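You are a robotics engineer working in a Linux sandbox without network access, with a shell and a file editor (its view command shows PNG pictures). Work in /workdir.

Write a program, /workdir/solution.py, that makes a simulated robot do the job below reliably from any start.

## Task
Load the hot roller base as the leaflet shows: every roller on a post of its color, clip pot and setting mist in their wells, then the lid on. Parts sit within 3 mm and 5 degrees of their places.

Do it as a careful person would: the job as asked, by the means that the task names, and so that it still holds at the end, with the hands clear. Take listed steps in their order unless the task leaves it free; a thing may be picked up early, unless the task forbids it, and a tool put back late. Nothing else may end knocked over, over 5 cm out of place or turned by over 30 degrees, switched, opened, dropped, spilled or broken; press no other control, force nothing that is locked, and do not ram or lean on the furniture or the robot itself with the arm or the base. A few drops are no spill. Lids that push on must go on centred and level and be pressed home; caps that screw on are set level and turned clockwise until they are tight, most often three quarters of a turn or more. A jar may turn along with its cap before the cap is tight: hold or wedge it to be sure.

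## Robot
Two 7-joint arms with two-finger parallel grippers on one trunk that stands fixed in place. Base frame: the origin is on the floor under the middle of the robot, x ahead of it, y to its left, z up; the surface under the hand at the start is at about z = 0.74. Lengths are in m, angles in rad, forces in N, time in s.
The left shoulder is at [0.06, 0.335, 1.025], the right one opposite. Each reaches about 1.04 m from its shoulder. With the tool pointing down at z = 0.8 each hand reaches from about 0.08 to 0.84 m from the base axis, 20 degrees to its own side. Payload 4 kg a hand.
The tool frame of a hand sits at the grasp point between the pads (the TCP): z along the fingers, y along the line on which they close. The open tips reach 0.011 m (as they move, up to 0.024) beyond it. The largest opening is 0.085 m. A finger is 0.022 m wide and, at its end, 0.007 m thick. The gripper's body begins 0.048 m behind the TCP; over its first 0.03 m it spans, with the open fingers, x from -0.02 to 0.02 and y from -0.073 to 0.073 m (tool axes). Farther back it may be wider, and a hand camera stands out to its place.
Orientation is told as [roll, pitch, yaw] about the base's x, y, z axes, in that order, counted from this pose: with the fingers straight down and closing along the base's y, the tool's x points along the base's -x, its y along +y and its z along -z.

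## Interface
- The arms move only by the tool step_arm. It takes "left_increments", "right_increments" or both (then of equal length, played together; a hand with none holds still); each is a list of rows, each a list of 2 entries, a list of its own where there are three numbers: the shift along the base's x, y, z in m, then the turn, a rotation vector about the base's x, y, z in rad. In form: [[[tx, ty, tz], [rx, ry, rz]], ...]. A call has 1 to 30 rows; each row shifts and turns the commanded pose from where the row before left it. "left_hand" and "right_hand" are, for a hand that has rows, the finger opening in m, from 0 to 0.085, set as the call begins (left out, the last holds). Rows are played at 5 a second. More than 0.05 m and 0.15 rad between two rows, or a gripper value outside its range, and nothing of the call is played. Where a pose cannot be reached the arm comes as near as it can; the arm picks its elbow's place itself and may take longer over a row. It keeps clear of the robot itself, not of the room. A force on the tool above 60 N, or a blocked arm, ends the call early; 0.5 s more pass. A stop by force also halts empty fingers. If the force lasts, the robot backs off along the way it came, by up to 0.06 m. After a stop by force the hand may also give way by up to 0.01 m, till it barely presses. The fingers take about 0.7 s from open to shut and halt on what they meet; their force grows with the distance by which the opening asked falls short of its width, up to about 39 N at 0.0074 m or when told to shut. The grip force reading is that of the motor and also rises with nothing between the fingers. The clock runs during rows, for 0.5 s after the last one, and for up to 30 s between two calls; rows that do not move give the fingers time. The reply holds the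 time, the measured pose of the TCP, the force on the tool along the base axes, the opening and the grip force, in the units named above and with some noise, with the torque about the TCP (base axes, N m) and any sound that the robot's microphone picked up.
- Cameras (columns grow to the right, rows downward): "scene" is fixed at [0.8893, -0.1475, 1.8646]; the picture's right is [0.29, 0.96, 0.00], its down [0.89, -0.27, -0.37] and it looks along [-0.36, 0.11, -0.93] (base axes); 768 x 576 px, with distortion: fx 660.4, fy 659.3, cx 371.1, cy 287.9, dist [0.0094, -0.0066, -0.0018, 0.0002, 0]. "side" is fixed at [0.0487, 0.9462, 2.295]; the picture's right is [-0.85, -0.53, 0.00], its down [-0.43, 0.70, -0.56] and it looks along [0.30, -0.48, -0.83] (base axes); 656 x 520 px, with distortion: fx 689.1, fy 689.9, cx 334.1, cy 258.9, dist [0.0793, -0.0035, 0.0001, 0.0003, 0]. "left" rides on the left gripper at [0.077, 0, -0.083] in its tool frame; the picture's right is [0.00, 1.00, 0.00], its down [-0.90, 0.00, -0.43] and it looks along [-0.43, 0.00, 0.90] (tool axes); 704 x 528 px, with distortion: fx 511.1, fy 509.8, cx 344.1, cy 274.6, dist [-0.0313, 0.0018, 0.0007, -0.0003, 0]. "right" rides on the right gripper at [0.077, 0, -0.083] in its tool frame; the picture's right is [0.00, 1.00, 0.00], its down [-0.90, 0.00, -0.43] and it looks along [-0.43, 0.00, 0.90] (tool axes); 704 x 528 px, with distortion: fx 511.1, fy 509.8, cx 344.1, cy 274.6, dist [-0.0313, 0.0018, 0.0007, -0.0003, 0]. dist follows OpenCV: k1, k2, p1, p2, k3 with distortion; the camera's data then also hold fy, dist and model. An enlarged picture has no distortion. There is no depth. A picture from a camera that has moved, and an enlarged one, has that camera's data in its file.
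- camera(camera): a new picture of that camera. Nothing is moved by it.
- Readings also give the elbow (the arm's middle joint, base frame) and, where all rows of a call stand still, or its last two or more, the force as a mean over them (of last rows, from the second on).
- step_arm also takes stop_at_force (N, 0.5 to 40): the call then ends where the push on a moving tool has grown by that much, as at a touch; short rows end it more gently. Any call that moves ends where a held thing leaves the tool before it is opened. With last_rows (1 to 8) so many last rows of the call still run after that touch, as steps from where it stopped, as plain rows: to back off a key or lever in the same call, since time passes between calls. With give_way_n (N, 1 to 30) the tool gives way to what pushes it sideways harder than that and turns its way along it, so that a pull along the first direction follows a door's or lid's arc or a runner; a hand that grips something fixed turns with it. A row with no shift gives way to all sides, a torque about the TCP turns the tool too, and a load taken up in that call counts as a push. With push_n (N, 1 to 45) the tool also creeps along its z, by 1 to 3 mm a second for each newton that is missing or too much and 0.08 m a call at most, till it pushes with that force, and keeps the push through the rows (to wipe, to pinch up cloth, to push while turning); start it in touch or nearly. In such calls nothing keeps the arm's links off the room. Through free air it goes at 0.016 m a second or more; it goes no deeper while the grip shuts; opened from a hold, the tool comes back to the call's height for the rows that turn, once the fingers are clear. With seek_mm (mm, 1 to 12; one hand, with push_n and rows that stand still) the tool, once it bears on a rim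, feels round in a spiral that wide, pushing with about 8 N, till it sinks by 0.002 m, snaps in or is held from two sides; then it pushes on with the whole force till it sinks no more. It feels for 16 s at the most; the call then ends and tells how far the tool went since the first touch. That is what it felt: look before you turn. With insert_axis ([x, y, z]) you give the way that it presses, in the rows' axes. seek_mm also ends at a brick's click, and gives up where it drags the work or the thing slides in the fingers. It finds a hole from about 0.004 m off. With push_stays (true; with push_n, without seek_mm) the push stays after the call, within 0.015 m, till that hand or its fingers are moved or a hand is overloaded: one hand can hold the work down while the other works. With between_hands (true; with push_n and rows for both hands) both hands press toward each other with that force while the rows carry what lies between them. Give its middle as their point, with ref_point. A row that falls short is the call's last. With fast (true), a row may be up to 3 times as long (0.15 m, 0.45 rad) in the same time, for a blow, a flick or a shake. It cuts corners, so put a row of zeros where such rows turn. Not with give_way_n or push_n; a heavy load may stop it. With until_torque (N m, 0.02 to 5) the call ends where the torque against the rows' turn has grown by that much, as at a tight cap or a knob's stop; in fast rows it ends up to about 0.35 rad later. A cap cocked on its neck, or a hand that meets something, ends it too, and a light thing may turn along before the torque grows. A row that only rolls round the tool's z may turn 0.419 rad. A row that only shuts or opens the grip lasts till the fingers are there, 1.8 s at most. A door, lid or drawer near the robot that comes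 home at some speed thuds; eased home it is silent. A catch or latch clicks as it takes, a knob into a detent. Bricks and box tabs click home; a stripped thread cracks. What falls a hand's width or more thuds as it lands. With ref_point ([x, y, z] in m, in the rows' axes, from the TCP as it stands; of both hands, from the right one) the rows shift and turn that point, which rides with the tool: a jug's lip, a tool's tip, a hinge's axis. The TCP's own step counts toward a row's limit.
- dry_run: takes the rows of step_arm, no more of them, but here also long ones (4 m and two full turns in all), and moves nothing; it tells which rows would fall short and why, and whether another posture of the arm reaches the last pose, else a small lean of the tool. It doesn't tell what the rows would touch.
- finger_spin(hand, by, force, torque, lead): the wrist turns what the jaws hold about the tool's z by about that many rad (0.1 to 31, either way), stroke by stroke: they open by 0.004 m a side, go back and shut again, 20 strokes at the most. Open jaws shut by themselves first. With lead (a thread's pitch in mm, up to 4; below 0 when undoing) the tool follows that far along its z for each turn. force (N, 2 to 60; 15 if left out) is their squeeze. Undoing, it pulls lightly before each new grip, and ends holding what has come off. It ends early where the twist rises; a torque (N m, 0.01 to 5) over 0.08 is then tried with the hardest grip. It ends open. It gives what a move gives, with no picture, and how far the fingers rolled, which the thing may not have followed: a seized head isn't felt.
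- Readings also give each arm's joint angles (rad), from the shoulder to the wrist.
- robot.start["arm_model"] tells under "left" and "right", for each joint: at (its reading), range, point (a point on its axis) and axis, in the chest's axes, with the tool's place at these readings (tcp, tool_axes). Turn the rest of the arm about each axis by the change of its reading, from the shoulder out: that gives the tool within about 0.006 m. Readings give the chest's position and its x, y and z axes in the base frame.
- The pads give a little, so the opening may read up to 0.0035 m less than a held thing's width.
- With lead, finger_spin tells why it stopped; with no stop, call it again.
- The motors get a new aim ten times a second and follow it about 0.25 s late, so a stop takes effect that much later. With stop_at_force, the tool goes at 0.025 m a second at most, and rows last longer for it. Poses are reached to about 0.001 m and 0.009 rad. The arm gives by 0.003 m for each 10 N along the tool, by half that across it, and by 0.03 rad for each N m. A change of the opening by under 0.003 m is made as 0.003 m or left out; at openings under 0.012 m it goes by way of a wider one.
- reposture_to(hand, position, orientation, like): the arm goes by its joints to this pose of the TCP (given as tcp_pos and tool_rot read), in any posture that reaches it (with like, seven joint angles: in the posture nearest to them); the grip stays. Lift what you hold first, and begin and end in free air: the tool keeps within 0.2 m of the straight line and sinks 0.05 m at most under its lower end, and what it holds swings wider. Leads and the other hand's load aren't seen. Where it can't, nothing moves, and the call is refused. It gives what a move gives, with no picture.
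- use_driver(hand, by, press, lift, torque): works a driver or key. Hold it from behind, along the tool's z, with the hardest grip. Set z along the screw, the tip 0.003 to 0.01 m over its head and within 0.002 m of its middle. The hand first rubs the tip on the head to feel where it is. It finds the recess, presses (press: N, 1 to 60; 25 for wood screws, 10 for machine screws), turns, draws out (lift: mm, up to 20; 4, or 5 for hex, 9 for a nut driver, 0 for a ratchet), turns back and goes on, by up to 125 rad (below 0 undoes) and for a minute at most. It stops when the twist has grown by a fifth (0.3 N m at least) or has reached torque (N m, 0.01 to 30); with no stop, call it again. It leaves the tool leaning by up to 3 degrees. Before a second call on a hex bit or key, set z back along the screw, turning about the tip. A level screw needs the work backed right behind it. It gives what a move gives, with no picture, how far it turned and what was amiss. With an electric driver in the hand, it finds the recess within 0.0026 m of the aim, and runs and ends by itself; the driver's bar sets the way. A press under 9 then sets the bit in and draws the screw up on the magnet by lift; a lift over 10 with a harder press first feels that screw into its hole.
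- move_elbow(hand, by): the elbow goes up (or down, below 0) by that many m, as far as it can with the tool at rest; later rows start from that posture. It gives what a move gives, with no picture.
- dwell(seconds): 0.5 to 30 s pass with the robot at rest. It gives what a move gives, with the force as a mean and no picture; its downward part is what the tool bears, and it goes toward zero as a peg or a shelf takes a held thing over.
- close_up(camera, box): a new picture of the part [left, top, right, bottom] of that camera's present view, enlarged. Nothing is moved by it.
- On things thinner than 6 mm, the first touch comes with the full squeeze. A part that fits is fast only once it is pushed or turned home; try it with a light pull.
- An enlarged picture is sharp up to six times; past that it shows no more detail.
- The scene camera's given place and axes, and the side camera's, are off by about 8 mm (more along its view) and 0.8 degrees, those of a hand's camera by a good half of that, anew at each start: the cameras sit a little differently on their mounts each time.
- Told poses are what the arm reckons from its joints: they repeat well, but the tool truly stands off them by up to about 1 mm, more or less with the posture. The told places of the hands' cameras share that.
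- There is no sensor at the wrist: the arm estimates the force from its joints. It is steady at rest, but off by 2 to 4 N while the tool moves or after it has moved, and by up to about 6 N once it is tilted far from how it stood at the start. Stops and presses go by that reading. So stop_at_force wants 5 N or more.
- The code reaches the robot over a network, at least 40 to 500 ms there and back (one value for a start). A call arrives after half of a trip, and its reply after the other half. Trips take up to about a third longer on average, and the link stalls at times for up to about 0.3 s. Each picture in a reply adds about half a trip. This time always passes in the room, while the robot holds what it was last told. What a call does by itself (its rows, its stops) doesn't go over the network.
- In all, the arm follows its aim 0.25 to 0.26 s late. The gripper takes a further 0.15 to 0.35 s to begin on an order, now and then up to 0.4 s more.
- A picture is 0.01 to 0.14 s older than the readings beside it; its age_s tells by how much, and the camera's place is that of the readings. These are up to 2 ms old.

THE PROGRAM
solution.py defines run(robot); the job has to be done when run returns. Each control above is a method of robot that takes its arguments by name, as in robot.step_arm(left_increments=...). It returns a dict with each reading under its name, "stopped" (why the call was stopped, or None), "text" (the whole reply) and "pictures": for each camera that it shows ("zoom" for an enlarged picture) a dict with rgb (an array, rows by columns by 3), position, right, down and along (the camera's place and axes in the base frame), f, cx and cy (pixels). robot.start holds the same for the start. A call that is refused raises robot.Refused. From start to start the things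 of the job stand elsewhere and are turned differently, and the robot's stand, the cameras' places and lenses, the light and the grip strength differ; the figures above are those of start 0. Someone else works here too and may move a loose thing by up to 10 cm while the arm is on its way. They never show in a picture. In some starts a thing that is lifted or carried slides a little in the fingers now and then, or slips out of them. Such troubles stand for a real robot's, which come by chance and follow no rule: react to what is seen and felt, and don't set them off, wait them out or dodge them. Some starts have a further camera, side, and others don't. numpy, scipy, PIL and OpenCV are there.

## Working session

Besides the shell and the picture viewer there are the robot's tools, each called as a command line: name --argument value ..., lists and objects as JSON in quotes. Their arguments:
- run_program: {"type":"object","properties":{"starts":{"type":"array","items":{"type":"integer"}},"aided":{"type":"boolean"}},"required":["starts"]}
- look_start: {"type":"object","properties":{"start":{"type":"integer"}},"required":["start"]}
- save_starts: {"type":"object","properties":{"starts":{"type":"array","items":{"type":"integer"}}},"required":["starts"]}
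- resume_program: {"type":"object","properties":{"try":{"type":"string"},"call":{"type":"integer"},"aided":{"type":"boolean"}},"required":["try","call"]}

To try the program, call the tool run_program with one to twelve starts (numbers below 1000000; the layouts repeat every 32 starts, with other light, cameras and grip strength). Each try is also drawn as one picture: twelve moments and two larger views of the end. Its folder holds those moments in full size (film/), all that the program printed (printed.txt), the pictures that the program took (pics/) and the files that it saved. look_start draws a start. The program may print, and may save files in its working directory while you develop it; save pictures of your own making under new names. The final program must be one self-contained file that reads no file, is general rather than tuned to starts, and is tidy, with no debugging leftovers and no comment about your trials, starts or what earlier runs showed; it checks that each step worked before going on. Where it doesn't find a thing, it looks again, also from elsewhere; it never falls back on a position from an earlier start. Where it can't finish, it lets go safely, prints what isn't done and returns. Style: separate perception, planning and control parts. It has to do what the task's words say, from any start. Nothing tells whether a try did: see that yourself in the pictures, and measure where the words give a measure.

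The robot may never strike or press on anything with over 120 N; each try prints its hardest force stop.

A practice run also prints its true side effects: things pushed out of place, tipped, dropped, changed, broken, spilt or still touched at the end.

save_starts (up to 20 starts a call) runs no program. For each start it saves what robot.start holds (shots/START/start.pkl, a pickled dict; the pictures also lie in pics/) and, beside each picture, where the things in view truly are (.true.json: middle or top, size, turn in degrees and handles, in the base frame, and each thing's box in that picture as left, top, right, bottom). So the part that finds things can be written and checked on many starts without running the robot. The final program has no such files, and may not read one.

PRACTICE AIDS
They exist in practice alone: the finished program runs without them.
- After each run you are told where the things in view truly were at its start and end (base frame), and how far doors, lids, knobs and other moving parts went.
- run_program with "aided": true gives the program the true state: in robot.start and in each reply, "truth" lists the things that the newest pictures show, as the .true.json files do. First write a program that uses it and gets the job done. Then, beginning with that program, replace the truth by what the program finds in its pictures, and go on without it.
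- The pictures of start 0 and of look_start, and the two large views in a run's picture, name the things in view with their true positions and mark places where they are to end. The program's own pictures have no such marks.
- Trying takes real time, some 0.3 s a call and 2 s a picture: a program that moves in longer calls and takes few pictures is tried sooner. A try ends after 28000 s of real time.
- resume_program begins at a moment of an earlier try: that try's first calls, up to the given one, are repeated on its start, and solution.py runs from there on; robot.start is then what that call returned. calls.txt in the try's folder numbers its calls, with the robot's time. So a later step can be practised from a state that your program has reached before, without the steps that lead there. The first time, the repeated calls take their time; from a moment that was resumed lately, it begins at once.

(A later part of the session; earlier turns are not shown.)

run_program --starts '[66,68,69,71,72,74,76,77,78,79]' --aided true

```text
start 66: the program ran to its end; ended at 521 s after 402 calls; force stops 0; side effects: none; picture: runs/017_start66/film.png
truly, at the start (base frame, m): hot roller base middle [0.498, -0.042, 0.787], turned 166.0 degrees; large hot roller middle [0.587, 0.236, 0.775], turned -90.0 degrees; large hot roller middle [0.527, 0.294, 0.775], turned -90.0 degrees; large hot roller middle [0.556, 0.121, 0.771], turned -2.0 degrees; large hot roller middle [0.587, 0.352, 0.775], turned -90.0 degrees; medium hot roller middle [0.662, 0.218, 0.775], turned -62.0 degrees; medium hot roller middle [0.431, 0.169, 0.771], turned 156.0 degrees; medium hot roller middle [0.448, 0.309, 0.771], turned -120.0 degrees; medium hot roller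 middle [0.574, 0.175, 0.775], turned -177.0 degrees; small hot roller middle [0.527, 0.236, 0.775], turned -90.0 degrees; small hot roller middle [0.633, 0.156, 0.775], turned 70.0 degrees; small hot roller middle [0.438, 0.244, 0.771], turned -41.0 degrees; small hot roller middle [0.744, 0.174, 0.775], turned -128.0 degrees; clip pot middle [0.731, 0.343, 0.768], turned 21.0 degrees; setting mist middle [0.735, 0.11, 0.776], turned -9.0 degrees; roller set lid middle [0.621, -0.397, 0.794], turned -78.0 degrees
truly, at the end (base frame, m): hot roller base middle [0.498, -0.042, 0.787], turned 166.0 degrees; large hot roller middle [0.54, -0.109, 0.817], turned -118.0 degrees; large hot roller middle [0.486, -0.096, 0.817], turned -95.0 degrees; large hot roller middle [0.431, -0.082, 0.817], turned -72.0 degrees; large hot roller middle [0.594, -0.122, 0.817], turned -133.0 degrees; medium hot roller middle [0.607, -0.069, 0.817], turned -108.0 degrees; medium hot roller middle [0.443, -0.029, 0.817], turned -174.0 degrees; medium hot roller middle [0.552, -0.055, 0.817], turned -121.0 degrees; medium hot roller middle [0.499, -0.042, 0.817], turned 139.0 degrees; small hot roller middle [0.566, -0.001, 0.817], turned -132.0 degrees; small hot roller middle [0.512, 0.012, 0.817], turned 31.0 degrees; small hot roller middle [0.457, 0.025, 0.817], turned -97.0 degrees; small hot roller middle [0.62, -0.015, 0.817], turned -127.0 degrees; clip pot middle [0.38, -0.047, 0.798], turned -25.0 degrees; setting mist middle [0.397, 0.021, 0.81], turned -34.0 degrees; roller set lid middle [0.499, -0.041, 0.828], turned -14.0 degrees
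[402 521s] The base is loaded and the lid is on.
calls 402 sim 521 cpu 27

start 68: the program ran to its end; ended at 622 s after 403 calls; force stops 0; side effects: none; picture: runs/017_start68/film.png
truly, at the start (base frame, m): hot roller base middle [0.564, -0.127, 0.787], turned -144.0 degrees; large hot roller middle [0.435, 0.248, 0.771], turned 94.0 degrees; large hot roller middle [0.453, 0.402, 0.771], turned -46.0 degrees; large hot roller middle [0.727, 0.221, 0.775], turned -66.0 degrees; large hot roller middle [0.462, 0.31, 0.771], turned -44.0 degrees; medium hot roller middle [0.647, 0.344, 0.775], turned -90.0 degrees; medium hot roller middle [0.527, 0.228, 0.775], turned -90.0 degrees; medium hot roller middle [0.527, 0.402, 0.775], turned -90.0 degrees; medium hot roller middle [0.527, 0.344, 0.775], turned 18.0 degrees; small hot roller middle [0.527, 0.286, 0.775], turned -90.0 degrees; small hot roller middle [0.671, 0.284, 0.775], turned -174.0 degrees; small hot roller middle [0.586, 0.268, 0.775], turned 53.0 degrees; small hot roller middle [0.604, 0.389, 0.775], turned 173.0 degrees; clip pot middle [0.713, 0.365, 0.768], turned -90.0 degrees; setting mist middle [0.545, 0.165, 0.776], turned 109.0 degrees; roller set lid middle [0.554, -0.436, 0.794], turned -180.0 degrees
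truly, at the end (base frame, m): hot roller base middle [0.564, -0.127, 0.787], turned -144.0 degrees; large hot roller middle [0.642, -0.138, 0.817], turned 68.0 degrees; large hot roller middle [0.597, -0.171, 0.817], turned -89.0 degrees; large hot roller middle [0.687, -0.105, 0.817], turned -92.0 degrees; large hot roller middle [0.552, -0.204, 0.817], turned -74.0 degrees; medium hot roller middle [0.654, -0.06, 0.817], turned -125.0 degrees; medium hot roller middle [0.609, -0.093, 0.817], turned -61.0 degrees; medium hot roller middle [0.564, -0.126, 0.817], turned -151.0 degrees; medium hot roller middle [0.519, -0.16, 0.817], turned 9.0 degrees; small hot roller middle [0.531, -0.082, 0.817], turned -125.0 degrees; small hot roller middle [0.622, -0.016, 0.817], turned 159.0 degrees; small hot roller middle [0.577, -0.049, 0.817], turned 23.0 degrees; small hot roller middle [0.486, -0.116, 0.817], turned 126.0 degrees; clip pot middle [0.492, -0.221, 0.798], turned -85.0 degrees; setting mist middle [0.451, -0.164, 0.81], turned 117.0 degrees; roller set lid middle [0.565, -0.127, 0.828], turned -143.0 degrees
[403 622s] The base is loaded and the lid is on.
calls 403 sim 622 cpu 24

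start 69: the program ran to its end; ended at 609 s after 425 calls; force stops 0; side effects: none; picture: runs/017_start69/film.png
truly, at the start (base frame, m): hot roller base middle [0.567, 0.002, 0.787], turned -174.0 degrees; large hot roller middle [0.637, 0.336, 0.775], turned -90.0 degrees; large hot roller middle [0.564, 0.466, 0.775], turned -165.0 degrees; large hot roller middle [0.764, 0.214, 0.771], turned 98.0 degrees; large hot roller middle [0.476, 0.341, 0.771], turned 145.0 degrees; medium hot roller middle [0.697, 0.394, 0.775], turned -90.0 degrees; medium hot roller middle [0.577, 0.278, 0.775], turned -90.0 degrees; medium hot roller middle [0.502, 0.408, 0.771], turned -86.0 degrees; medium hot roller middle [0.637, 0.278, 0.775], turned -90.0 degrees; small hot roller middle [0.556, 0.328, 0.775], turned -38.0 degrees; small hot roller middle [0.697, 0.452, 0.775], turned -90.0 degrees; small hot roller middle [0.601, 0.4, 0.775], turned 180.0 degrees; small hot roller middle [0.697, 0.336, 0.775], turned -90.0 degrees; clip pot middle [0.763, 0.415, 0.768], turned -90.0 degrees; setting mist middle [0.773, 0.34, 0.78], turned 95.0 degrees; roller set lid middle [0.581, -0.304, 0.794], turned 179.0 degrees
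truly, at the end (base frame, m): hot roller base middle [0.567, 0.002, 0.787], turned -174.0 degrees; large hot roller middle [0.573, -0.053, 0.817], turned -167.0 degrees; large hot roller middle [0.684, -0.041, 0.817], turned 149.0 degrees; large hot roller middle [0.518, -0.059, 0.817], turned 86.0 degrees; large hot roller middle [0.628, -0.047, 0.817], turned 94.0 degrees; medium hot roller middle [0.623, 0.008, 0.817], turned -179.0 degrees; medium hot roller middle [0.511, -0.005, 0.817], turned -162.0 degrees; medium hot roller middle [0.567, 0.002, 0.817], turned -141.0 degrees; medium hot roller middle [0.679, 0.014, 0.817], turned -131.0 degrees; small hot roller middle [0.505, 0.05, 0.817], turned -76.0 degrees; small hot roller middle [0.673, 0.069, 0.817], turned -142.0 degrees; small hot roller middle [0.561, 0.057, 0.817], turned 130.0 degrees; small hot roller middle [0.617, 0.062, 0.817], turned -131.0 degrees; clip pot middle [0.458, -0.045, 0.798], turned -101.0 degrees; setting mist middle [0.451, 0.026, 0.81], turned 56.0 degrees; roller set lid middle [0.567, 0.002, 0.828], turned -174.0 degrees
[425 609s] The base is loaded and the lid is on.
calls 425 sim 609 cpu 29

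start 71: the program ran to its end; ended at 626 s after 404 calls; force stops 0; side effects: none; picture: runs/017_start71/film.png
truly, at the start (base frame, m): hot roller base middle [0.531, -0.024, 0.787], turned -174.0 degrees; large hot roller middle [0.43, 0.361, 0.771], turned -79.0 degrees; large hot roller middle [0.541, 0.358, 0.775], turned -90.0 degrees; large hot roller middle [0.672, 0.158, 0.771], turned 133.0 degrees; large hot roller middle [0.551, 0.431, 0.775], turned -141.0 degrees; medium hot roller middle [0.65, 0.294, 0.775], turned 11.0 degrees; medium hot roller middle [0.564, 0.297, 0.775], turned 164.0 degrees; medium hot roller middle [0.439, 0.275, 0.771], turned -62.0 degrees; medium hot roller middle [0.452, 0.218, 0.771], turned 101.0 degrees; small hot roller middle [0.46, 0.413, 0.771], turned 110.0 degrees; small hot roller middle [0.648, 0.402, 0.775], turned -176.0 degrees; small hot roller middle [0.601, 0.358, 0.775], turned -90.0 degrees; small hot roller middle [0.731, 0.302, 0.775], turned -9.0 degrees; clip pot middle [0.727, 0.379, 0.768], turned -90.0 degrees; setting mist middle [0.565, 0.166, 0.776], turned -84.0 degrees; roller set lid middle [0.55, -0.311, 0.794], turned -33.0 degrees
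truly, at the end (base frame, m): hot roller base middle [0.531, -0.024, 0.787], turned -174.0 degrees; large hot roller middle [0.481, -0.084, 0.817], turned -163.0 degrees; large hot roller middle [0.592, -0.073, 0.817], turned -125.0 degrees; large hot roller middle [0.648, -0.069, 0.817], turned 115.0 degrees; large hot roller middle [0.537, -0.079, 0.817], turned 143.0 degrees; medium hot roller middle [0.643, -0.014, 0.817], turned -35.0 degrees; medium hot roller middle [0.476, -0.03, 0.817], turned 121.0 degrees; medium hot roller middle [0.587, -0.019, 0.817], turned -57.0 degrees; medium hot roller middle [0.531, -0.025, 0.817], turned 51.0 degrees; small hot roller middle [0.47, 0.025, 0.817], turned 33.0 degrees; small hot roller middle [0.582, 0.035, 0.817], turned 138.0 degrees; small hot roller middle [0.526, 0.031, 0.817], turned -131.0 degrees; small hot roller middle [0.638, 0.041, 0.817], turned -45.0 degrees; clip pot middle [0.422, -0.069, 0.798], turned -117.0 degrees; setting mist middle [0.415, 0.0, 0.81], turned -108.0 degrees; roller set lid middle [0.531, -0.024, 0.828], turned 6.0 degrees
[404 626s] The base is loaded and the lid is on.
calls 404 sim 626 cpu 24

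start 72: the program ran to its end; ended at 751 s after 407 calls; force stops 0; side effects: none; picture: runs/017_start72/film.png
truly, at the start (base frame, m): hot roller base middle [0.607, 0.179, 0.787], turned 174.0 degrees; large hot roller middle [0.687, 0.436, 0.775], turned -90.0 degrees; large hot roller middle [0.62, 0.501, 0.775], turned 16.0 degrees; large hot roller middle [0.748, 0.362, 0.775], turned 163.0 degrees; large hot roller middle [0.687, 0.552, 0.775], turned -90.0 degrees; medium hot roller middle [0.837, 0.452, 0.775], turned 177.0 degrees; medium hot roller middle [0.627, 0.378, 0.775], turned -90.0 degrees; medium hot roller middle [0.53, 0.353, 0.771], turned -47.0 degrees; medium hot roller middle [0.619, 0.436, 0.775], turned -173.0 degrees; small hot roller middle [0.541, 0.44, 0.771], turned -58.0 degrees; small hot roller middle [0.845, 0.314, 0.771], turned 123.0 degrees; small hot roller middle [0.543, 0.537, 0.771], turned -164.0 degrees; small hot roller middle [0.746, 0.541, 0.775], turned 142.0 degrees; clip pot middle [0.829, 0.524, 0.768], turned 125.0 degrees; setting mist middle [0.777, 0.419, 0.78], turned 55.0 degrees; roller set lid middle [0.693, -0.201, 0.794], turned 114.0 degrees
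truly, at the end (base frame, m): hot roller base middle [0.607, 0.179, 0.787], turned 174.0 degrees; large hot roller middle [0.657, 0.118, 0.817], turned -120.0 degrees; large hot roller middle [0.546, 0.13, 0.817], turned -48.0 degrees; large hot roller middle [0.601, 0.124, 0.817], turned 139.0 degrees; large hot roller middle [0.713, 0.113, 0.817], turned -128.0 degrees; medium hot roller middle [0.551, 0.184, 0.817], turned 111.0 degrees; medium hot roller middle [0.663, 0.173, 0.817], turned -149.0 degrees; medium hot roller middle [0.607, 0.179, 0.817], turned -105.0 degrees; medium hot roller middle [0.719, 0.167, 0.817], turned 72.0 degrees; small hot roller middle [0.669, 0.228, 0.817], turned -85.0 degrees; small hot roller middle [0.557, 0.24, 0.817], turned 109.0 degrees; small hot roller middle [0.725, 0.222, 0.817], turned 159.0 degrees; small hot roller middle [0.613, 0.234, 0.817], turned 75.0 degrees; clip pot middle [0.49, 0.157, 0.798], turned 90.0 degrees; setting mist middle [0.498, 0.227, 0.81], turned 34.0 degrees; roller set lid middle [0.607, 0.179, 0.828], turned 174.0 degrees
[407 751s] The base is loaded and the lid is on.
calls 407 sim 751 cpu 25

start 74: the program ran to its end; ended at 669 s after 404 calls; force stops 0; side effects: none; picture: runs/017_start74/film.png
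truly, at the start (base frame, m): hot roller base middle [0.525, 0.015, 0.787], turned 161.0 degrees; large hot roller middle [0.588, 0.293, 0.775], turned -160.0 degrees; large hot roller middle [0.421, 0.272, 0.771], turned -107.0 degrees; large hot roller middle [0.58, 0.205, 0.771], turned 164.0 degrees; large hot roller middle [0.587, 0.452, 0.775], turned -90.0 degrees; medium hot roller middle [0.647, 0.394, 0.775], turned -90.0 degrees; medium hot roller middle [0.563, 0.386, 0.775], turned -91.0 degrees; medium hot roller middle [0.527, 0.452, 0.775], turned -90.0 degrees; medium hot roller middle [0.51, 0.352, 0.775], turned -53.0 degrees; small hot roller middle [0.445, 0.41, 0.771], turned -156.0 degrees; small hot roller middle [0.654, 0.293, 0.775], turned -8.0 degrees; small hot roller middle [0.474, 0.458, 0.771], turned -173.0 degrees; small hot roller middle [0.71, 0.256, 0.775], turned 4.0 degrees; clip pot middle [0.725, 0.375, 0.768], turned 93.0 degrees; setting mist middle [0.643, 0.456, 0.78], turned -123.0 degrees; roller set lid middle [0.6, -0.313, 0.794], turned -81.0 degrees
truly, at the end (base frame, m): hot roller base middle [0.525, 0.015, 0.787], turned 161.0 degrees; large hot roller middle [0.56, -0.055, 0.817], turned 166.0 degrees; large hot roller middle [0.455, -0.019, 0.817], turned 171.0 degrees; large hot roller middle [0.614, -0.073, 0.817], turned 141.0 degrees; large hot roller middle [0.507, -0.037, 0.817], turned -152.0 degrees; medium hot roller middle [0.631, -0.022, 0.817], turned 167.0 degrees; medium hot roller middle [0.525, 0.014, 0.817], turned -168.0 degrees; medium hot roller middle [0.577, -0.003, 0.817], turned -172.0 degrees; medium hot roller middle [0.472, 0.032, 0.817], turned -121.0 degrees; small hot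 roller middle [0.489, 0.086, 0.817], turned 124.0 degrees; small hot roller middle [0.596, 0.049, 0.817], turned -68.0 degrees; small hot roller middle [0.543, 0.067, 0.817], turned 141.0 degrees; small hot roller middle [0.649, 0.031, 0.817], turned -50.0 degrees; clip pot middle [0.406, 0.019, 0.798], turned 48.0 degrees; setting mist middle [0.43, 0.086, 0.81], turned -169.0 degrees; roller set lid middle [0.525, 0.015, 0.828], turned -19.0 degrees
[403 669s] The base is loaded and the lid is on.
calls 403 sim 669 cpu 24

start 76: the program ran to its end; ended at 653 s after 399 calls; force stops 0; side effects: none; picture: runs/017_start76/film.png
truly, at the start (base frame, m): hot roller base middle [0.565, 0.025, 0.787], turned 179.0 degrees; large hot roller middle [0.637, 0.336, 0.775], turned -90.0 degrees; large hot roller middle [0.634, 0.457, 0.775], turned 129.0 degrees; large hot roller middle [0.699, 0.265, 0.775], turned 9.0 degrees; large hot roller middle [0.489, 0.439, 0.771], turned -25.0 degrees; medium hot roller middle [0.65, 0.21, 0.771], turned -179.0 degrees; medium hot roller middle [0.49, 0.299, 0.771], turned -60.0 degrees; medium hot roller middle [0.577, 0.452, 0.775], turned -90.0 degrees; medium hot roller middle [0.637, 0.278, 0.775], turned -90.0 degrees; small hot roller middle [0.507, 0.358, 0.771], turned -65.0 degrees; small hot roller middle [0.706, 0.38, 0.775], turned -76.0 degrees; small hot roller middle [0.588, 0.333, 0.775], turned -44.0 degrees; small hot roller middle [0.713, 0.21, 0.771], turned 11.0 degrees; clip pot middle [0.763, 0.415, 0.768], turned -90.0 degrees; setting mist middle [0.757, 0.272, 0.78], turned -115.0 degrees; roller set lid middle [0.632, -0.284, 0.794], turned -90.0 degrees
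truly, at the end (base frame, m): hot roller base middle [0.565, 0.025, 0.787], turned 179.0 degrees; large hot roller middle [0.508, -0.029, 0.817], turned -172.0 degrees; large hot roller middle [0.676, -0.033, 0.817], turned 86.0 degrees; large hot roller middle [0.564, -0.03, 0.817], turned 10.0 degrees; large hot roller middle [0.619, -0.031, 0.817], turned -72.0 degrees; medium hot roller middle [0.565, 0.024, 0.817], turned 141.0 degrees; medium hot roller middle [0.509, 0.026, 0.817], turned -106.0 degrees; medium hot roller middle [0.621, 0.024, 0.817], turned -153.0 degrees; medium hot roller middle [0.677, 0.022, 0.817], turned -141.0 degrees; small hot roller middle [0.511, 0.081, 0.817], turned -113.0 degrees; small hot roller middle [0.679, 0.077, 0.817], turned -123.0 degrees; small hot roller middle [0.567, 0.08, 0.817], turned -86.0 degrees; small hot roller middle [0.623, 0.079, 0.817], turned 13.0 degrees; clip pot middle [0.45, -0.006, 0.798], turned -130.0 degrees; setting mist middle [0.452, 0.065, 0.81], turned -148.0 degrees; roller set lid middle [0.566, 0.026, 0.828], turned 178.0 degrees
[363 577s] the lid: it slipped out of the fingers; trying again
[399 653s] The base is loaded and the lid is on.
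calls 399 sim 653 cpu 25

start 77: the program ran to its end; ended at 911 s after 594 calls; force stops 0; side effects: none; picture: runs/017_start77/film.png
truly, at the start (base frame, m): hot roller base middle [0.599, -0.143, 0.787], turned -172.0 degrees; large hot roller middle [0.523, 0.299, 0.771], turned 87.0 degrees; large hot roller middle [0.661, 0.34, 0.775], turned -96.0 degrees; large hot roller middle [0.747, 0.228, 0.775], turned -90.0 degrees; large hot roller middle [0.626, 0.403, 0.775], turned 122.0 degrees; medium hot roller middle [0.719, 0.353, 0.775], turned 153.0 degrees; medium hot roller middle [0.524, 0.236, 0.771], turned -40.0 degrees; medium hot roller middle [0.547, 0.402, 0.771], turned -167.0 degrees; medium hot roller middle [0.634, 0.232, 0.775], turned 38.0 degrees; small hot roller middle [0.627, 0.286, 0.775], turned -90.0 degrees; small hot roller middle [0.747, 0.402, 0.775], turned -90.0 degrees; small hot roller middle [0.557, 0.352, 0.771], turned 173.0 degrees; small hot roller middle [0.723, 0.287, 0.775], turned -19.0 degrees; clip pot middle [0.813, 0.365, 0.768], turned -90.0 degrees; setting mist middle [0.764, 0.161, 0.776], turned 10.0 degrees; roller set lid middle [0.708, -0.42, 0.794], turned -9.0 degrees
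truly, at the end (base frame, m): hot roller base middle [0.599, -0.143, 0.787], turned -172.0 degrees; large hot roller middle [0.551, -0.206, 0.817], turned -4.0 degrees; large hot roller middle [0.663, -0.19, 0.817], turned -130.0 degrees; large hot roller middle [0.607, -0.198, 0.817], turned -101.0 degrees; large hot roller middle [0.718, -0.183, 0.817], turned 77.0 degrees; medium hot roller middle [0.71, -0.128, 0.817], turned 94.0 degrees; medium hot roller middle [0.599, -0.144, 0.817], turned -69.0 degrees; medium hot roller middle [0.543, -0.152, 0.817], turned 61.0 degrees; medium hot roller middle [0.655, -0.136, 0.817], turned 29.0 degrees; small hot roller middle [0.646, -0.081, 0.817], turned -120.0 degrees; small hot roller middle [0.591, -0.09, 0.817], turned -135.0 degrees; small hot roller middle [0.535, -0.097, 0.817], turned 126.0 degrees; small hot roller middle [0.701, -0.073, 0.817], turned -52.0 degrees; clip pot middle [0.491, -0.194, 0.798], turned -121.0 degrees; setting mist middle [0.481, -0.124, 0.81], turned -18.0 degrees; roller set lid middle [0.599, -0.142, 0.828], turned 8.0 degrees
[128 195s] the large roller: it slipped out of the fingers; trying again
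[192 339s] the large roller: it slipped out of the fingers; trying again
[215 385s] the large roller: the left arm fell short of a pose; trying again
[588 911s] The base is loaded and the lid is on.
calls 588 sim 911 cpu 51

start 78: the program ran to its end; ended at 608 s after 386 calls; force stops 0; side effects: none; picture: runs/017_start78/film.png
truly, at the start (base frame, m): hot roller base middle [0.606, 0.002, 0.787], turned 23.0 degrees; large hot roller middle [0.687, 0.286, 0.775], turned -90.0 degrees; large hot roller middle [0.534, 0.432, 0.771], turned -51.0 degrees; large hot roller middle [0.818, 0.231, 0.775], turned -34.0 degrees; large hot roller middle [0.687, 0.402, 0.775], turned -90.0 degrees; medium hot roller middle [0.747, 0.344, 0.775], turned -90.0 degrees; medium hot roller middle [0.629, 0.25, 0.775], turned -152.0 degrees; medium hot roller middle [0.629, 0.411, 0.775], turned -1.0 degrees; medium hot roller middle [0.525, 0.231, 0.771], turned -4.0 degrees; small hot roller middle [0.576, 0.226, 0.771], turned 54.0 degrees; small hot roller middle [0.695, 0.341, 0.775], turned 136.0 degrees; small hot roller middle [0.523, 0.292, 0.771], turned 180.0 degrees; small hot roller middle [0.697, 0.229, 0.775], turned -77.0 degrees; clip pot middle [0.823, 0.407, 0.768], turned -150.0 degrees; setting mist middle [0.793, 0.305, 0.78], turned 2.0 degrees; roller set lid middle [0.72, -0.36, 0.794], turned -152.0 degrees
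truly, at the end (base frame, m): hot roller base middle [0.606, 0.002, 0.787], turned 23.0 degrees; large hot roller middle [0.481, 0.009, 0.817], turned -43.0 degrees; large hot roller middle [0.637, 0.074, 0.817], turned -87.0 degrees; large hot roller middle [0.534, 0.031, 0.817], turned -20.0 degrees; large hot roller middle [0.585, 0.052, 0.817], turned -104.0 degrees; medium hot roller middle [0.503, -0.043, 0.817], turned -116.0 degrees; medium hot roller middle [0.607, 0.001, 0.817], turned -175.0 degrees; medium hot roller middle [0.657, 0.023, 0.817], turned -53.0 degrees; medium hot roller middle [0.555, -0.021, 0.817], turned -33.0 degrees; small hot roller middle [0.576, -0.071, 0.817], turned 28.0 degrees; small hot roller middle [0.628, -0.049, 0.817], turned 101.0 degrees; small hot roller middle [0.525, -0.093, 0.817], turned 143.0 degrees; small hot roller middle [0.68, -0.028, 0.817], turned -98.0 degrees; clip pot middle [0.696, 0.076, 0.798], turned -147.0 degrees; setting mist middle [0.725, 0.012, 0.81], turned 9.0 degrees; roller set lid middle [0.606, 0.003, 0.828], turned -157.0 degrees
[386 608s] The base is loaded and the lid is on.
calls 386 sim 608 cpu 26

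start 79: the program ran to its end; ended at 582 s after 409 calls; force stops 0; side effects: none; picture: runs/017_start79/film.png
truly, at the start (base frame, m): hot roller base middle [0.557, -0.141, 0.787], turned 6.0 degrees; large hot roller middle [0.558, 0.282, 0.775], turned 82.0 degrees; large hot roller middle [0.452, 0.231, 0.771], turned 45.0 degrees; large hot roller middle [0.616, 0.115, 0.771], turned 87.0 degrees; large hot roller middle [0.47, 0.31, 0.771], turned -94.0 degrees; medium hot roller middle [0.647, 0.294, 0.775], turned -90.0 degrees; medium hot roller middle [0.514, 0.186, 0.775], turned -60.0 degrees; medium hot roller middle [0.52, 0.37, 0.775], turned -51.0 degrees; medium hot roller middle [0.587, 0.178, 0.775], turned -90.0 degrees; small hot roller middle [0.458, 0.377, 0.771], turned -152.0 degrees; small hot roller middle [0.731, 0.193, 0.775], turned 46.0 degrees; small hot roller middle [0.582, 0.337, 0.775], turned -58.0 degrees; small hot roller middle [0.706, 0.105, 0.771], turned 121.0 degrees; clip pot middle [0.713, 0.315, 0.768], turned -90.0 degrees; setting mist middle [0.639, 0.24, 0.78], turned -157.0 degrees; roller set lid middle [0.539, -0.438, 0.794], turned -151.0 degrees
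truly, at the end (base frame, m): hot roller base middle [0.557, -0.141, 0.787], turned 6.0 degrees; large hot roller middle [0.552, -0.087, 0.817], turned 70.0 degrees; large hot roller middle [0.44, -0.098, 0.817], turned 1.0 degrees; large hot roller middle [0.608, -0.081, 0.817], turned 71.0 degrees; large hot roller middle [0.496, -0.092, 0.817], turned -145.0 degrees; medium hot roller middle [0.502, -0.147, 0.817], turned -73.0 degrees; medium hot roller middle [0.613, -0.136, 0.817], turned -102.0 degrees; medium hot roller middle [0.445, -0.152, 0.817], turned -103.0 degrees; medium hot roller middle [0.557, -0.141, 0.817], turned -117.0 degrees; small hot roller middle [0.451, -0.208, 0.817], turned 113.0 degrees; small hot roller middle [0.619, -0.191, 0.817], turned 10.0 degrees; small hot roller middle [0.507, -0.202, 0.817], turned -107.0 degrees; small hot roller middle [0.563, -0.196, 0.817], turned 94.0 degrees; clip pot middle [0.666, -0.096, 0.798], turned -94.0 degrees; setting mist middle [0.673, -0.166, 0.81], turned -162.0 degrees; roller set lid middle [0.557, -0.142, 0.828], turned -174.0 degrees
[409 582s] The base is loaded and the lid is on.
calls 409 sim 582 cpu 24
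```

```bash
cd /workdir && ls && wc -l src/*.py && cat build.sh && cat dev/lg.sh && dev/lg.sh 017_start77 195 222 220
```

```text
build.sh
dev
pics
runs
shots
solution.py
src
start0
   313 src/a_model.py
   807 src/b_perception.py
   449 src/c_planning.py
   159 src/d_control.py
   603 src/e_job.py
  2331 total
#!/bin/bash
cd /workdir
case "$1" in
  dev) cat src/[a-e]_*.py dev/devtail.py > solution.py;;
  "") cat src/[a-e]_*.py > solution.py;;
  *) cat src/[a-e]_*.py dev/devtail.py dev/$1hook.py > solution.py;;
esac
python3 -c "import ast,sys; ast.parse(open('solution.py').read()); print(len(open('solution.py').readlines()),'lines')"
python3 -m pyflakes solution.py 2>/dev/null
#!/bin/bash
# lg.sh run from to [width]
awk -v a=$2 -v b=$3 '{n=substr($0,2,index($0,"]")-2); split(n,x," "); if (x[1]+0>=a && x[1]+0<=b) print}' /workdir/runs/$1/log.txt | sed -E 's/ e \([^)]*\)//; s/ j \([^)]*\)//; s/ +/ /g; s/stopped in row ([0-9]+) \((left|right) hand\): the force.*/STOP\1/' | cut -c1-${4:-150}
[195 343.4] camera left
[195 343.4] TRUTH large hot roller [0.519, 0.174, 0.759] yaw -92.0 tilt 90
[195 343.4] note_things shown 3 known 04411
[195 343.4] find_patches purple (521 175 759)
[196 348.8] reposture_to left (490.3 85.5 1000.8) 
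[197 349.7] l 2 (490.4 86.5 961.4) f (-0.1 0.7 1.3) gap 0.0848 
[198 349.7] camera left
[199 350.8] l 2 (490.4 86.0 1000.6) f (-1.2 0.8 0.2) gap 0.0848 
[200 355.1] reposture_to left (610.1 143.7 1000.1) 
[201 356.1] l 2 (610.9 142.8 962.3) f (-0.2 0.1 -0.4) gap 0.0848 
[202 356.1] camera left
[203 357.1] l 2 (610.9 142.8 1000.6) f (0.1 1.4 -0.1) gap 0.0848 
[204 361.6] reposture_to left (545.3 243.0 1000.5) 
[205 362.7] l 3 (545.3 241.8 928.9) f (0.9 1.7 0.1) gap 0.0848 
[206 362.7] camera left
[206 362.7] note_things shown 4 known 04411
[206 362.7] note_things shown 4 known 04411
[206 362.7] note_things shown 2 known 04411
[206 362.7] dot_contrast 0.27
[206 362.7] dot_contrast 0.00
[206 362.7] shares (0.97 0.00)
[206 362.7] locate_part large roller near (521 175 759) -> mid (520.6 174.8 758.8) ax (1.00 -0.03 0.01)
[207 365.9] l 3 (545.5 242.2 1000.2) f (1.6 0.5 1.0) gap 0.0848 
[208 370.6] reposture_to left (465.8 360.1 1068.7) 
[209 371.5] l 2 (466.0 361.0 1069.1) f (-0.7 -0.2 0.3) gap 0.0848 
[210 371.5] camera left
[210 371.5] note_things shown 3 known 14411
[211 375.0] l 11 (465.0 -0.6 1068.4) f (-0.1 1.1 0.5) gap 0.0848 
[212 375.0] camera left
[212 375.0] note_things shown 1 known 14411
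[212 375.0] choose_spots 20 of 1406
[212 375.0] plan_set_down (548.6 45.7 801.1) angles (12 60 -0) clear 20.0 ax (-0.00 -0.00 1.00)
[212 375.0] plan_rescue (546.5 174.0 770.1) angles (-2 -30 -0) w 37 clear 5.4 stand 60
[212 375.0] REFUSED reposture_to it found no way there; nothing moved
[213 379.6] reposture_to left (505.8 87.4 1034.4) 
[213 379.6] REFUSED reposture_to it found no way there; nothing moved
[214 383.3] l 10 (544.7 173.6 1000.3) f (-0.5 1.3 1.8) gap 0.0848 
[215 384.6] l 4 (544.7 173.6 1000.3) f (-0.5 1.5 1.7) gap 0.0495 left hand out of reach, approached as far as the arm can: row 1 (row 1: joint 6 at its end (1 is at the shoulder); short by 0.034 m and 0.035 rad)
[215 384.6] PRINT the large roller: the left arm fell short of a pose; trying again
[216 389.0] reposture_to left (491.3 184.6 1050.8) 
[217 389.9] l 2 (490.7 185.5 1050.8) f (1.0 -0.4 0.1) gap 0.0851 
[218 389.9] camera left
[218 389.9] note_things shown 7 known 04411
[218 389.9] find_patches purple (520 174 759)
[219 395.1] reposture_to left (488.9 84.8 1000.5) 
[220 396.0] l 2 (488.6 86.1 961.8) f (-0.1 -0.4 1.3) gap 0.0851 
[221 396.0] camera left
[222 397.0] l 2 (488.7 86.1 1001.1) f (0.6 0.8 0.3) gap 0.0851 
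```

```bash
cd /workdir && cat src/a_*.py
```

```text
"""Load a hot roller base as its leaflet shows.

The order is the leaflet's: large, medium and small rollers, clip pot, setting mist, lid.
The file has five parts: the model of the set and of the hand, perception, planning,
control, and the job that ties them together. Lengths are in m, angles in rad.
"""
from contextlib import suppress
from dataclasses import dataclass, field, replace
from functools import lru_cache
from itertools import product

import cv2
import numpy as np
from scipy.optimize import least_squares
from scipy.spatial.transform import Rotation

# ======================================================================================
# Model: geometry, the parts of the set, the hand
# ======================================================================================

UP = np.array([0.0, 0.0, 1.0])
deg = np.radians


def unit(vector):
    return vector / np.maximum(np.linalg.norm(vector, axis=-1, keepdims=True), 1e-12)


def wrap(angle, middle=0.0, period=2 * np.pi):
    """The equivalent angle that lies nearest to middle."""
    return (angle - middle + period / 2) % period - period / 2 + middle


def turn(rotation_vector):
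    return Rotation.from_rotvec(rotation_vector).as_matrix()


def spokes(count):
    """Level unit vectors, evenly spread round the z axis."""
    angle = np.arange(count) * 2 * np.pi / count
    return np.c_[np.cos(angle), np.sin(angle), np.zeros(count)]


def column(radius, low, high):
    """Points round the ends of an upright cylinder."""
    return np.vstack([radius * spokes(16) + UP * z for z in (low, high)])


def block(half, low, high):
    """The corners of an upright box."""
    return np.array([[x * half[0], y * half[1], z] for x in (1, -1) for y in (1, -1) for z in (low, high)])


def frames_along(axes):
    """For each direction, axes that have it as their z, with y level."""
    y = unit(np.cross(UP, axes) + [0, 1e-9, 0])
    return np.stack([np.cross(y, axes), y, axes], -1)


class Pose:
    """A frame: its origin p and its axes, the columns of R."""

    def __init__(self, p, R=None):
        self.p = np.array(p, float)
        self.R = np.eye(3) if R is None else np.array(R, float)

    @classmethod
    def level(cls, p, yaw):
        return cls(p, turn(UP * yaw))

    @classmethod
    def along(cls, p, axis):
        return cls(p, frames_along(axis))

    def __matmul__(self, other):
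        return Pose(self.apply(other.p), self.R @ other.R)

    def inverse(self):
        return Pose(-self.p @ self.R, self.R.T)

    def apply(self, points):
        return np.asarray(points, float) @ self.R.T + self.p

    def local(self, points):
        return (np.asarray(points, float) - self.p) @ self.R

    def shifted(self, shift):
        return Pose(self.p + shift, self.R)

    def at_height(self, z):
        return Pose([self.p[0], self.p[1], z], self.R)

    def angle_to(self, other):
        return Rotation.from_matrix(self.R.T @ other.R).magnitude()

    @property
    def axis(self):
        return self.R[:, 2]

    @property
    def yaw(self):
        return np.arctan2(self.R[1, 0], self.R[0, 0])

    @property
    def lean(self):
        return np.arccos(np.clip(self.R[2, 2], -1, 1))


@dataclass(frozen=True, eq=False)
class Kind:
    """A round part. Its frame sits in the middle of its top, z pointing up its axis."""
    name: str
    colour: str
    radius: float
    height: float
    mark: float         # radius of the white dot or cap on top
    cap: float          # height of that cap; 0 for a printed dot
    grip: float         # how far under the top the hand takes it
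    post: float         # radius of the post that it goes on; 0 for a well
    bands: tuple = ()   # (from, to, radius, colour) down the axis, unless it is a plain roller

    @property
    def sections(self):
        return self.bands or ((0.0, self.height, self.radius, self.colour),)


LARGE = Kind("large roller", "purple", 0.0185, 0.062, 0.0085, 0.0, 0.008, 0.009)
MEDIUM = Kind("medium roller", "pink", 0.0155, 0.062, 0.0071, 0.0, 0.008, 0.007)
SMALL = Kind("small roller", "teal", 0.0125, 0.062, 0.00575, 0.0, 0.008, 0.005)
POT = Kind("clip pot", "yellow", 0.025, 0.048, 0.0245, 0.006, 0.004, 0.0,
           ((0.0, 0.007, 0.0245, "white"), (0.008, 0.042, 0.025, "yellow"), (0.042, 0.048, 0.0245, "yellow")))
MIST = Kind("setting mist", "blue", 0.015, 0.072, 0.0099, 0.0165, 0.020, 0.0,
            ((0.0, 0.017, 0.010, "white"), (0.018, 0.0255, 0.0147, "blue"),
             (0.0255, 0.048, 0.015, "white"), (0.048, 0.071, 0.0147, "blue")))
CAP_ROUNDING = 0.002
KINDS = (LARGE, MEDIUM, SMALL, POT, MIST)

# The base's frame sits in the middle of its dark deck, x pointing toward the wells.
TABLE_GUESS = 0.74
TRAY_FLOOR = 0.004
DECK_HEIGHT = 0.046
DECK_STEP = 0.012
DECK_HALF = np.array([0.150, 0.085])
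BASE_HALF = np.array([0.158, 0.093])
POST_HEIGHT = 0.048
RING_MARGIN = 0.003
WELL_MARGIN = 0.001

# The lid's frame sits in the middle of its handle's top, x along the handle.
LID_HEIGHT = 0.108
LID_HALF = np.array([0.1555, 0.0905])
LID_WALL = 0.0028
LID_SHOULDER = 0.030
HANDLE_HALF = np.array([0.0278, 0.0068])
HANDLE_HEIGHT = 0.0224
LID_ON_BASE = Pose([0, 0, LID_HEIGHT - DECK_STEP])


@dataclass(frozen=True, eq=False)
class Slot:
    """A post or a well of the base."""
    kind: Kind
    x: float
    y: float

    @property
    def mouth(self):
        return np.array([self.x, self.y, 0.0])

    @property
    def entry(self):
        """Height over the deck at which a part's foot first meets the slot."""
        return POST_HEIGHT if self.kind.post else 0.0

    @property
    def seat(self):
        """Where the top of a seated part is."""
        return self.mouth + UP * (self.kind.height - (0.0 if self.kind.post else DECK_STEP))


SLOTS = tuple(Slot(kind, x, y) for kind, y in ((LARGE, 0.055), (MEDIUM, 0.0), (SMALL, -0.055))
              for x in (-0.112, -0.056, 0.0, 0.056)) + (Slot(POT, 0.1128, 0.0342), Slot(MIST, 0.1128, -0.0358))


@dataclass(eq=False)
class Thing:
    """A loose round part, with how far off the camera was that told its pose."""
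    kind: Kind
    pose: Pose
    distance: float = 1.0

    @property
    def upright(self):
        return self.pose.lean < deg(12)

    @property
    def middle(self):
        return self.pose.apply(-UP * self.kind.height / 2)


@dataclass
class Load:
    """What a hand carries: a round part, or the lid if it is of no kind."""
    kind: Kind
    hold: Pose      # in the tool's frame
    origin: Pose    # where it was taken from

    def hull(self, tool):
        """Points round it, when the tool is at this pose."""
        if self.kind is None:
            return (tool @ self.hold).apply(block(LID_HALF, -LID_HEIGHT, -HANDLE_HEIGHT))
        return (tool @ self.hold).apply(column(self.kind.radius, -self.kind.height, 0))


@dataclass
class Scene:
    """What is known of the table."""
    base: Pose = None
    lid: Pose = None
    filled: set = field(default_factory=set)
    things: list = field(default_factory=list)
    clutter: np.ndarray = field(default_factory=lambda: np.zeros((0, 4)))
    back: float = np.inf    # how far ahead the set is laid out; the leaflet stands behind it

    @property
    def table(self):
        return TABLE_GUESS if self.base is None else self.base.p[2] - DECK_HEIGHT

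    def loose(self, kind):
        return [thing for thing in self.things if thing.kind is kind]

    def open_slots(self, kind):
        return [slot for slot in SLOTS if slot.kind is kind and slot not in self.filled]

    def next_slot(self, kind):
        """The far ones are filled first."""
        return max(self.open_slots(kind), key=lambda slot: self.base.apply(slot.mouth)[0], default=None)

    def without(self, thing):
        return replace(self, things=[other for other in self.things if other is not thing])

    def missing(self, kind):
        return len(self.open_slots(kind)) > len(self.loose(kind))

    def strays(self):
        """Loose parts that lie on their side or head, or have got onto the base."""
        return [thing for thing in self.things if not thing.upright or self.on_base(thing.middle)]

    def on_base(self, point, margin=0.0):
        return np.all(np.abs(self.base.local(point)[:2]) < BASE_HALF + margin)

    def before_leaflet(self, points, beyond=0.0):
        """Whether these points stay in front of the leaflet, which leans back behind the set and behind beyond."""
        height = points[:, 2] - self.table
        return not np.any((points[:, 0] > max(self.back + 0.02, beyond) + 0.25 * height) & (height < 0.25)
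                          & (np.abs(points[:, 1] - self.base.p[1]) < 0.27))

    def floor(self, point):
        """How high the surface under a point may be."""
        return self.base.p[2] if self.on_base(point) else self.table + TRAY_FLOOR

    def base_columns(self):
        """Posts and seated parts as rows of x, y, top, radius."""
        rows = []
        for slot in SLOTS:
            if slot in self.filled:
                rows.append([*self.base.apply(slot.seat), slot.kind.radius])
            elif slot.kind.post:
                rows.append([*self.base.apply(slot.mouth + UP * POST_HEIGHT), slot.kind.post])
        return np.array(rows)

    def loose_columns(self, without=None):
        """Loose parts as rows of x, y, top, radius; one that lies takes several rows."""
        rows = []
        for thing in self.things:
            kind = thing.kind
            if thing is without:
                continue
            if thing.upright:
                rows.append([*thing.pose.p, kind.radius])
                continue
            for depth in np.linspace(0.003, kind.height - 0.003, 5):
                rows.append([*(thing.pose.apply(-UP * depth) + UP * kind.radius), kind.radius])
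        return np.array(rows).reshape(-1, 4)


FULL_OPENING = 0.085
CAMERA_IN_TOOL = Pose([0.077, 0.0, -0.083], Rotation.from_euler("YZ", deg([-25.5, 90])).as_matrix())
FINGERS_DOWN = np.diag([1.0, -1.0, -1.0])


def tool_axes(heading, tilt, roll=0.0):
    """Tool axes with the camera toward heading and the fingers leaning that way by tilt."""
    return Rotation.from_euler("ZXY", [heading, roll, -tilt]).as_matrix() @ FINGERS_DOWN


def tool_angles(axes):
    heading, roll, pitch = Rotation.from_matrix(axes @ FINGERS_DOWN).as_euler("ZXY")
    return np.array([heading, -pitch, roll])


def finger_reach(opening):
    """How far the finger tips stand beyond the grasp point."""
    return np.interp(opening, [0, 0.025, 0.04, 0.06, 0.085], [0.024, 0.023, 0.0215, 0.018, 0.011])


def finger_slabs(opening):
    """One finger as slabs: (half width in x, inner y, outer y, z) from its tip back."""
    y, z = opening / 2, finger_reach(opening)
    return np.array([[0.011, y, y + 0.007, z], [0.011, y, y + 0.008, z - 0.006],
                     [0.012, y, y + 0.0135, z - 0.008], [0.0135, y, y + 0.016, z - 0.030],
                     [0.0135, y, y + 0.028, z - 0.040], [0.019, y, y + 0.033, z - 0.050],
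                     [0.020, 0.01, 0.058 + 0.35 * y, -0.070]])
```

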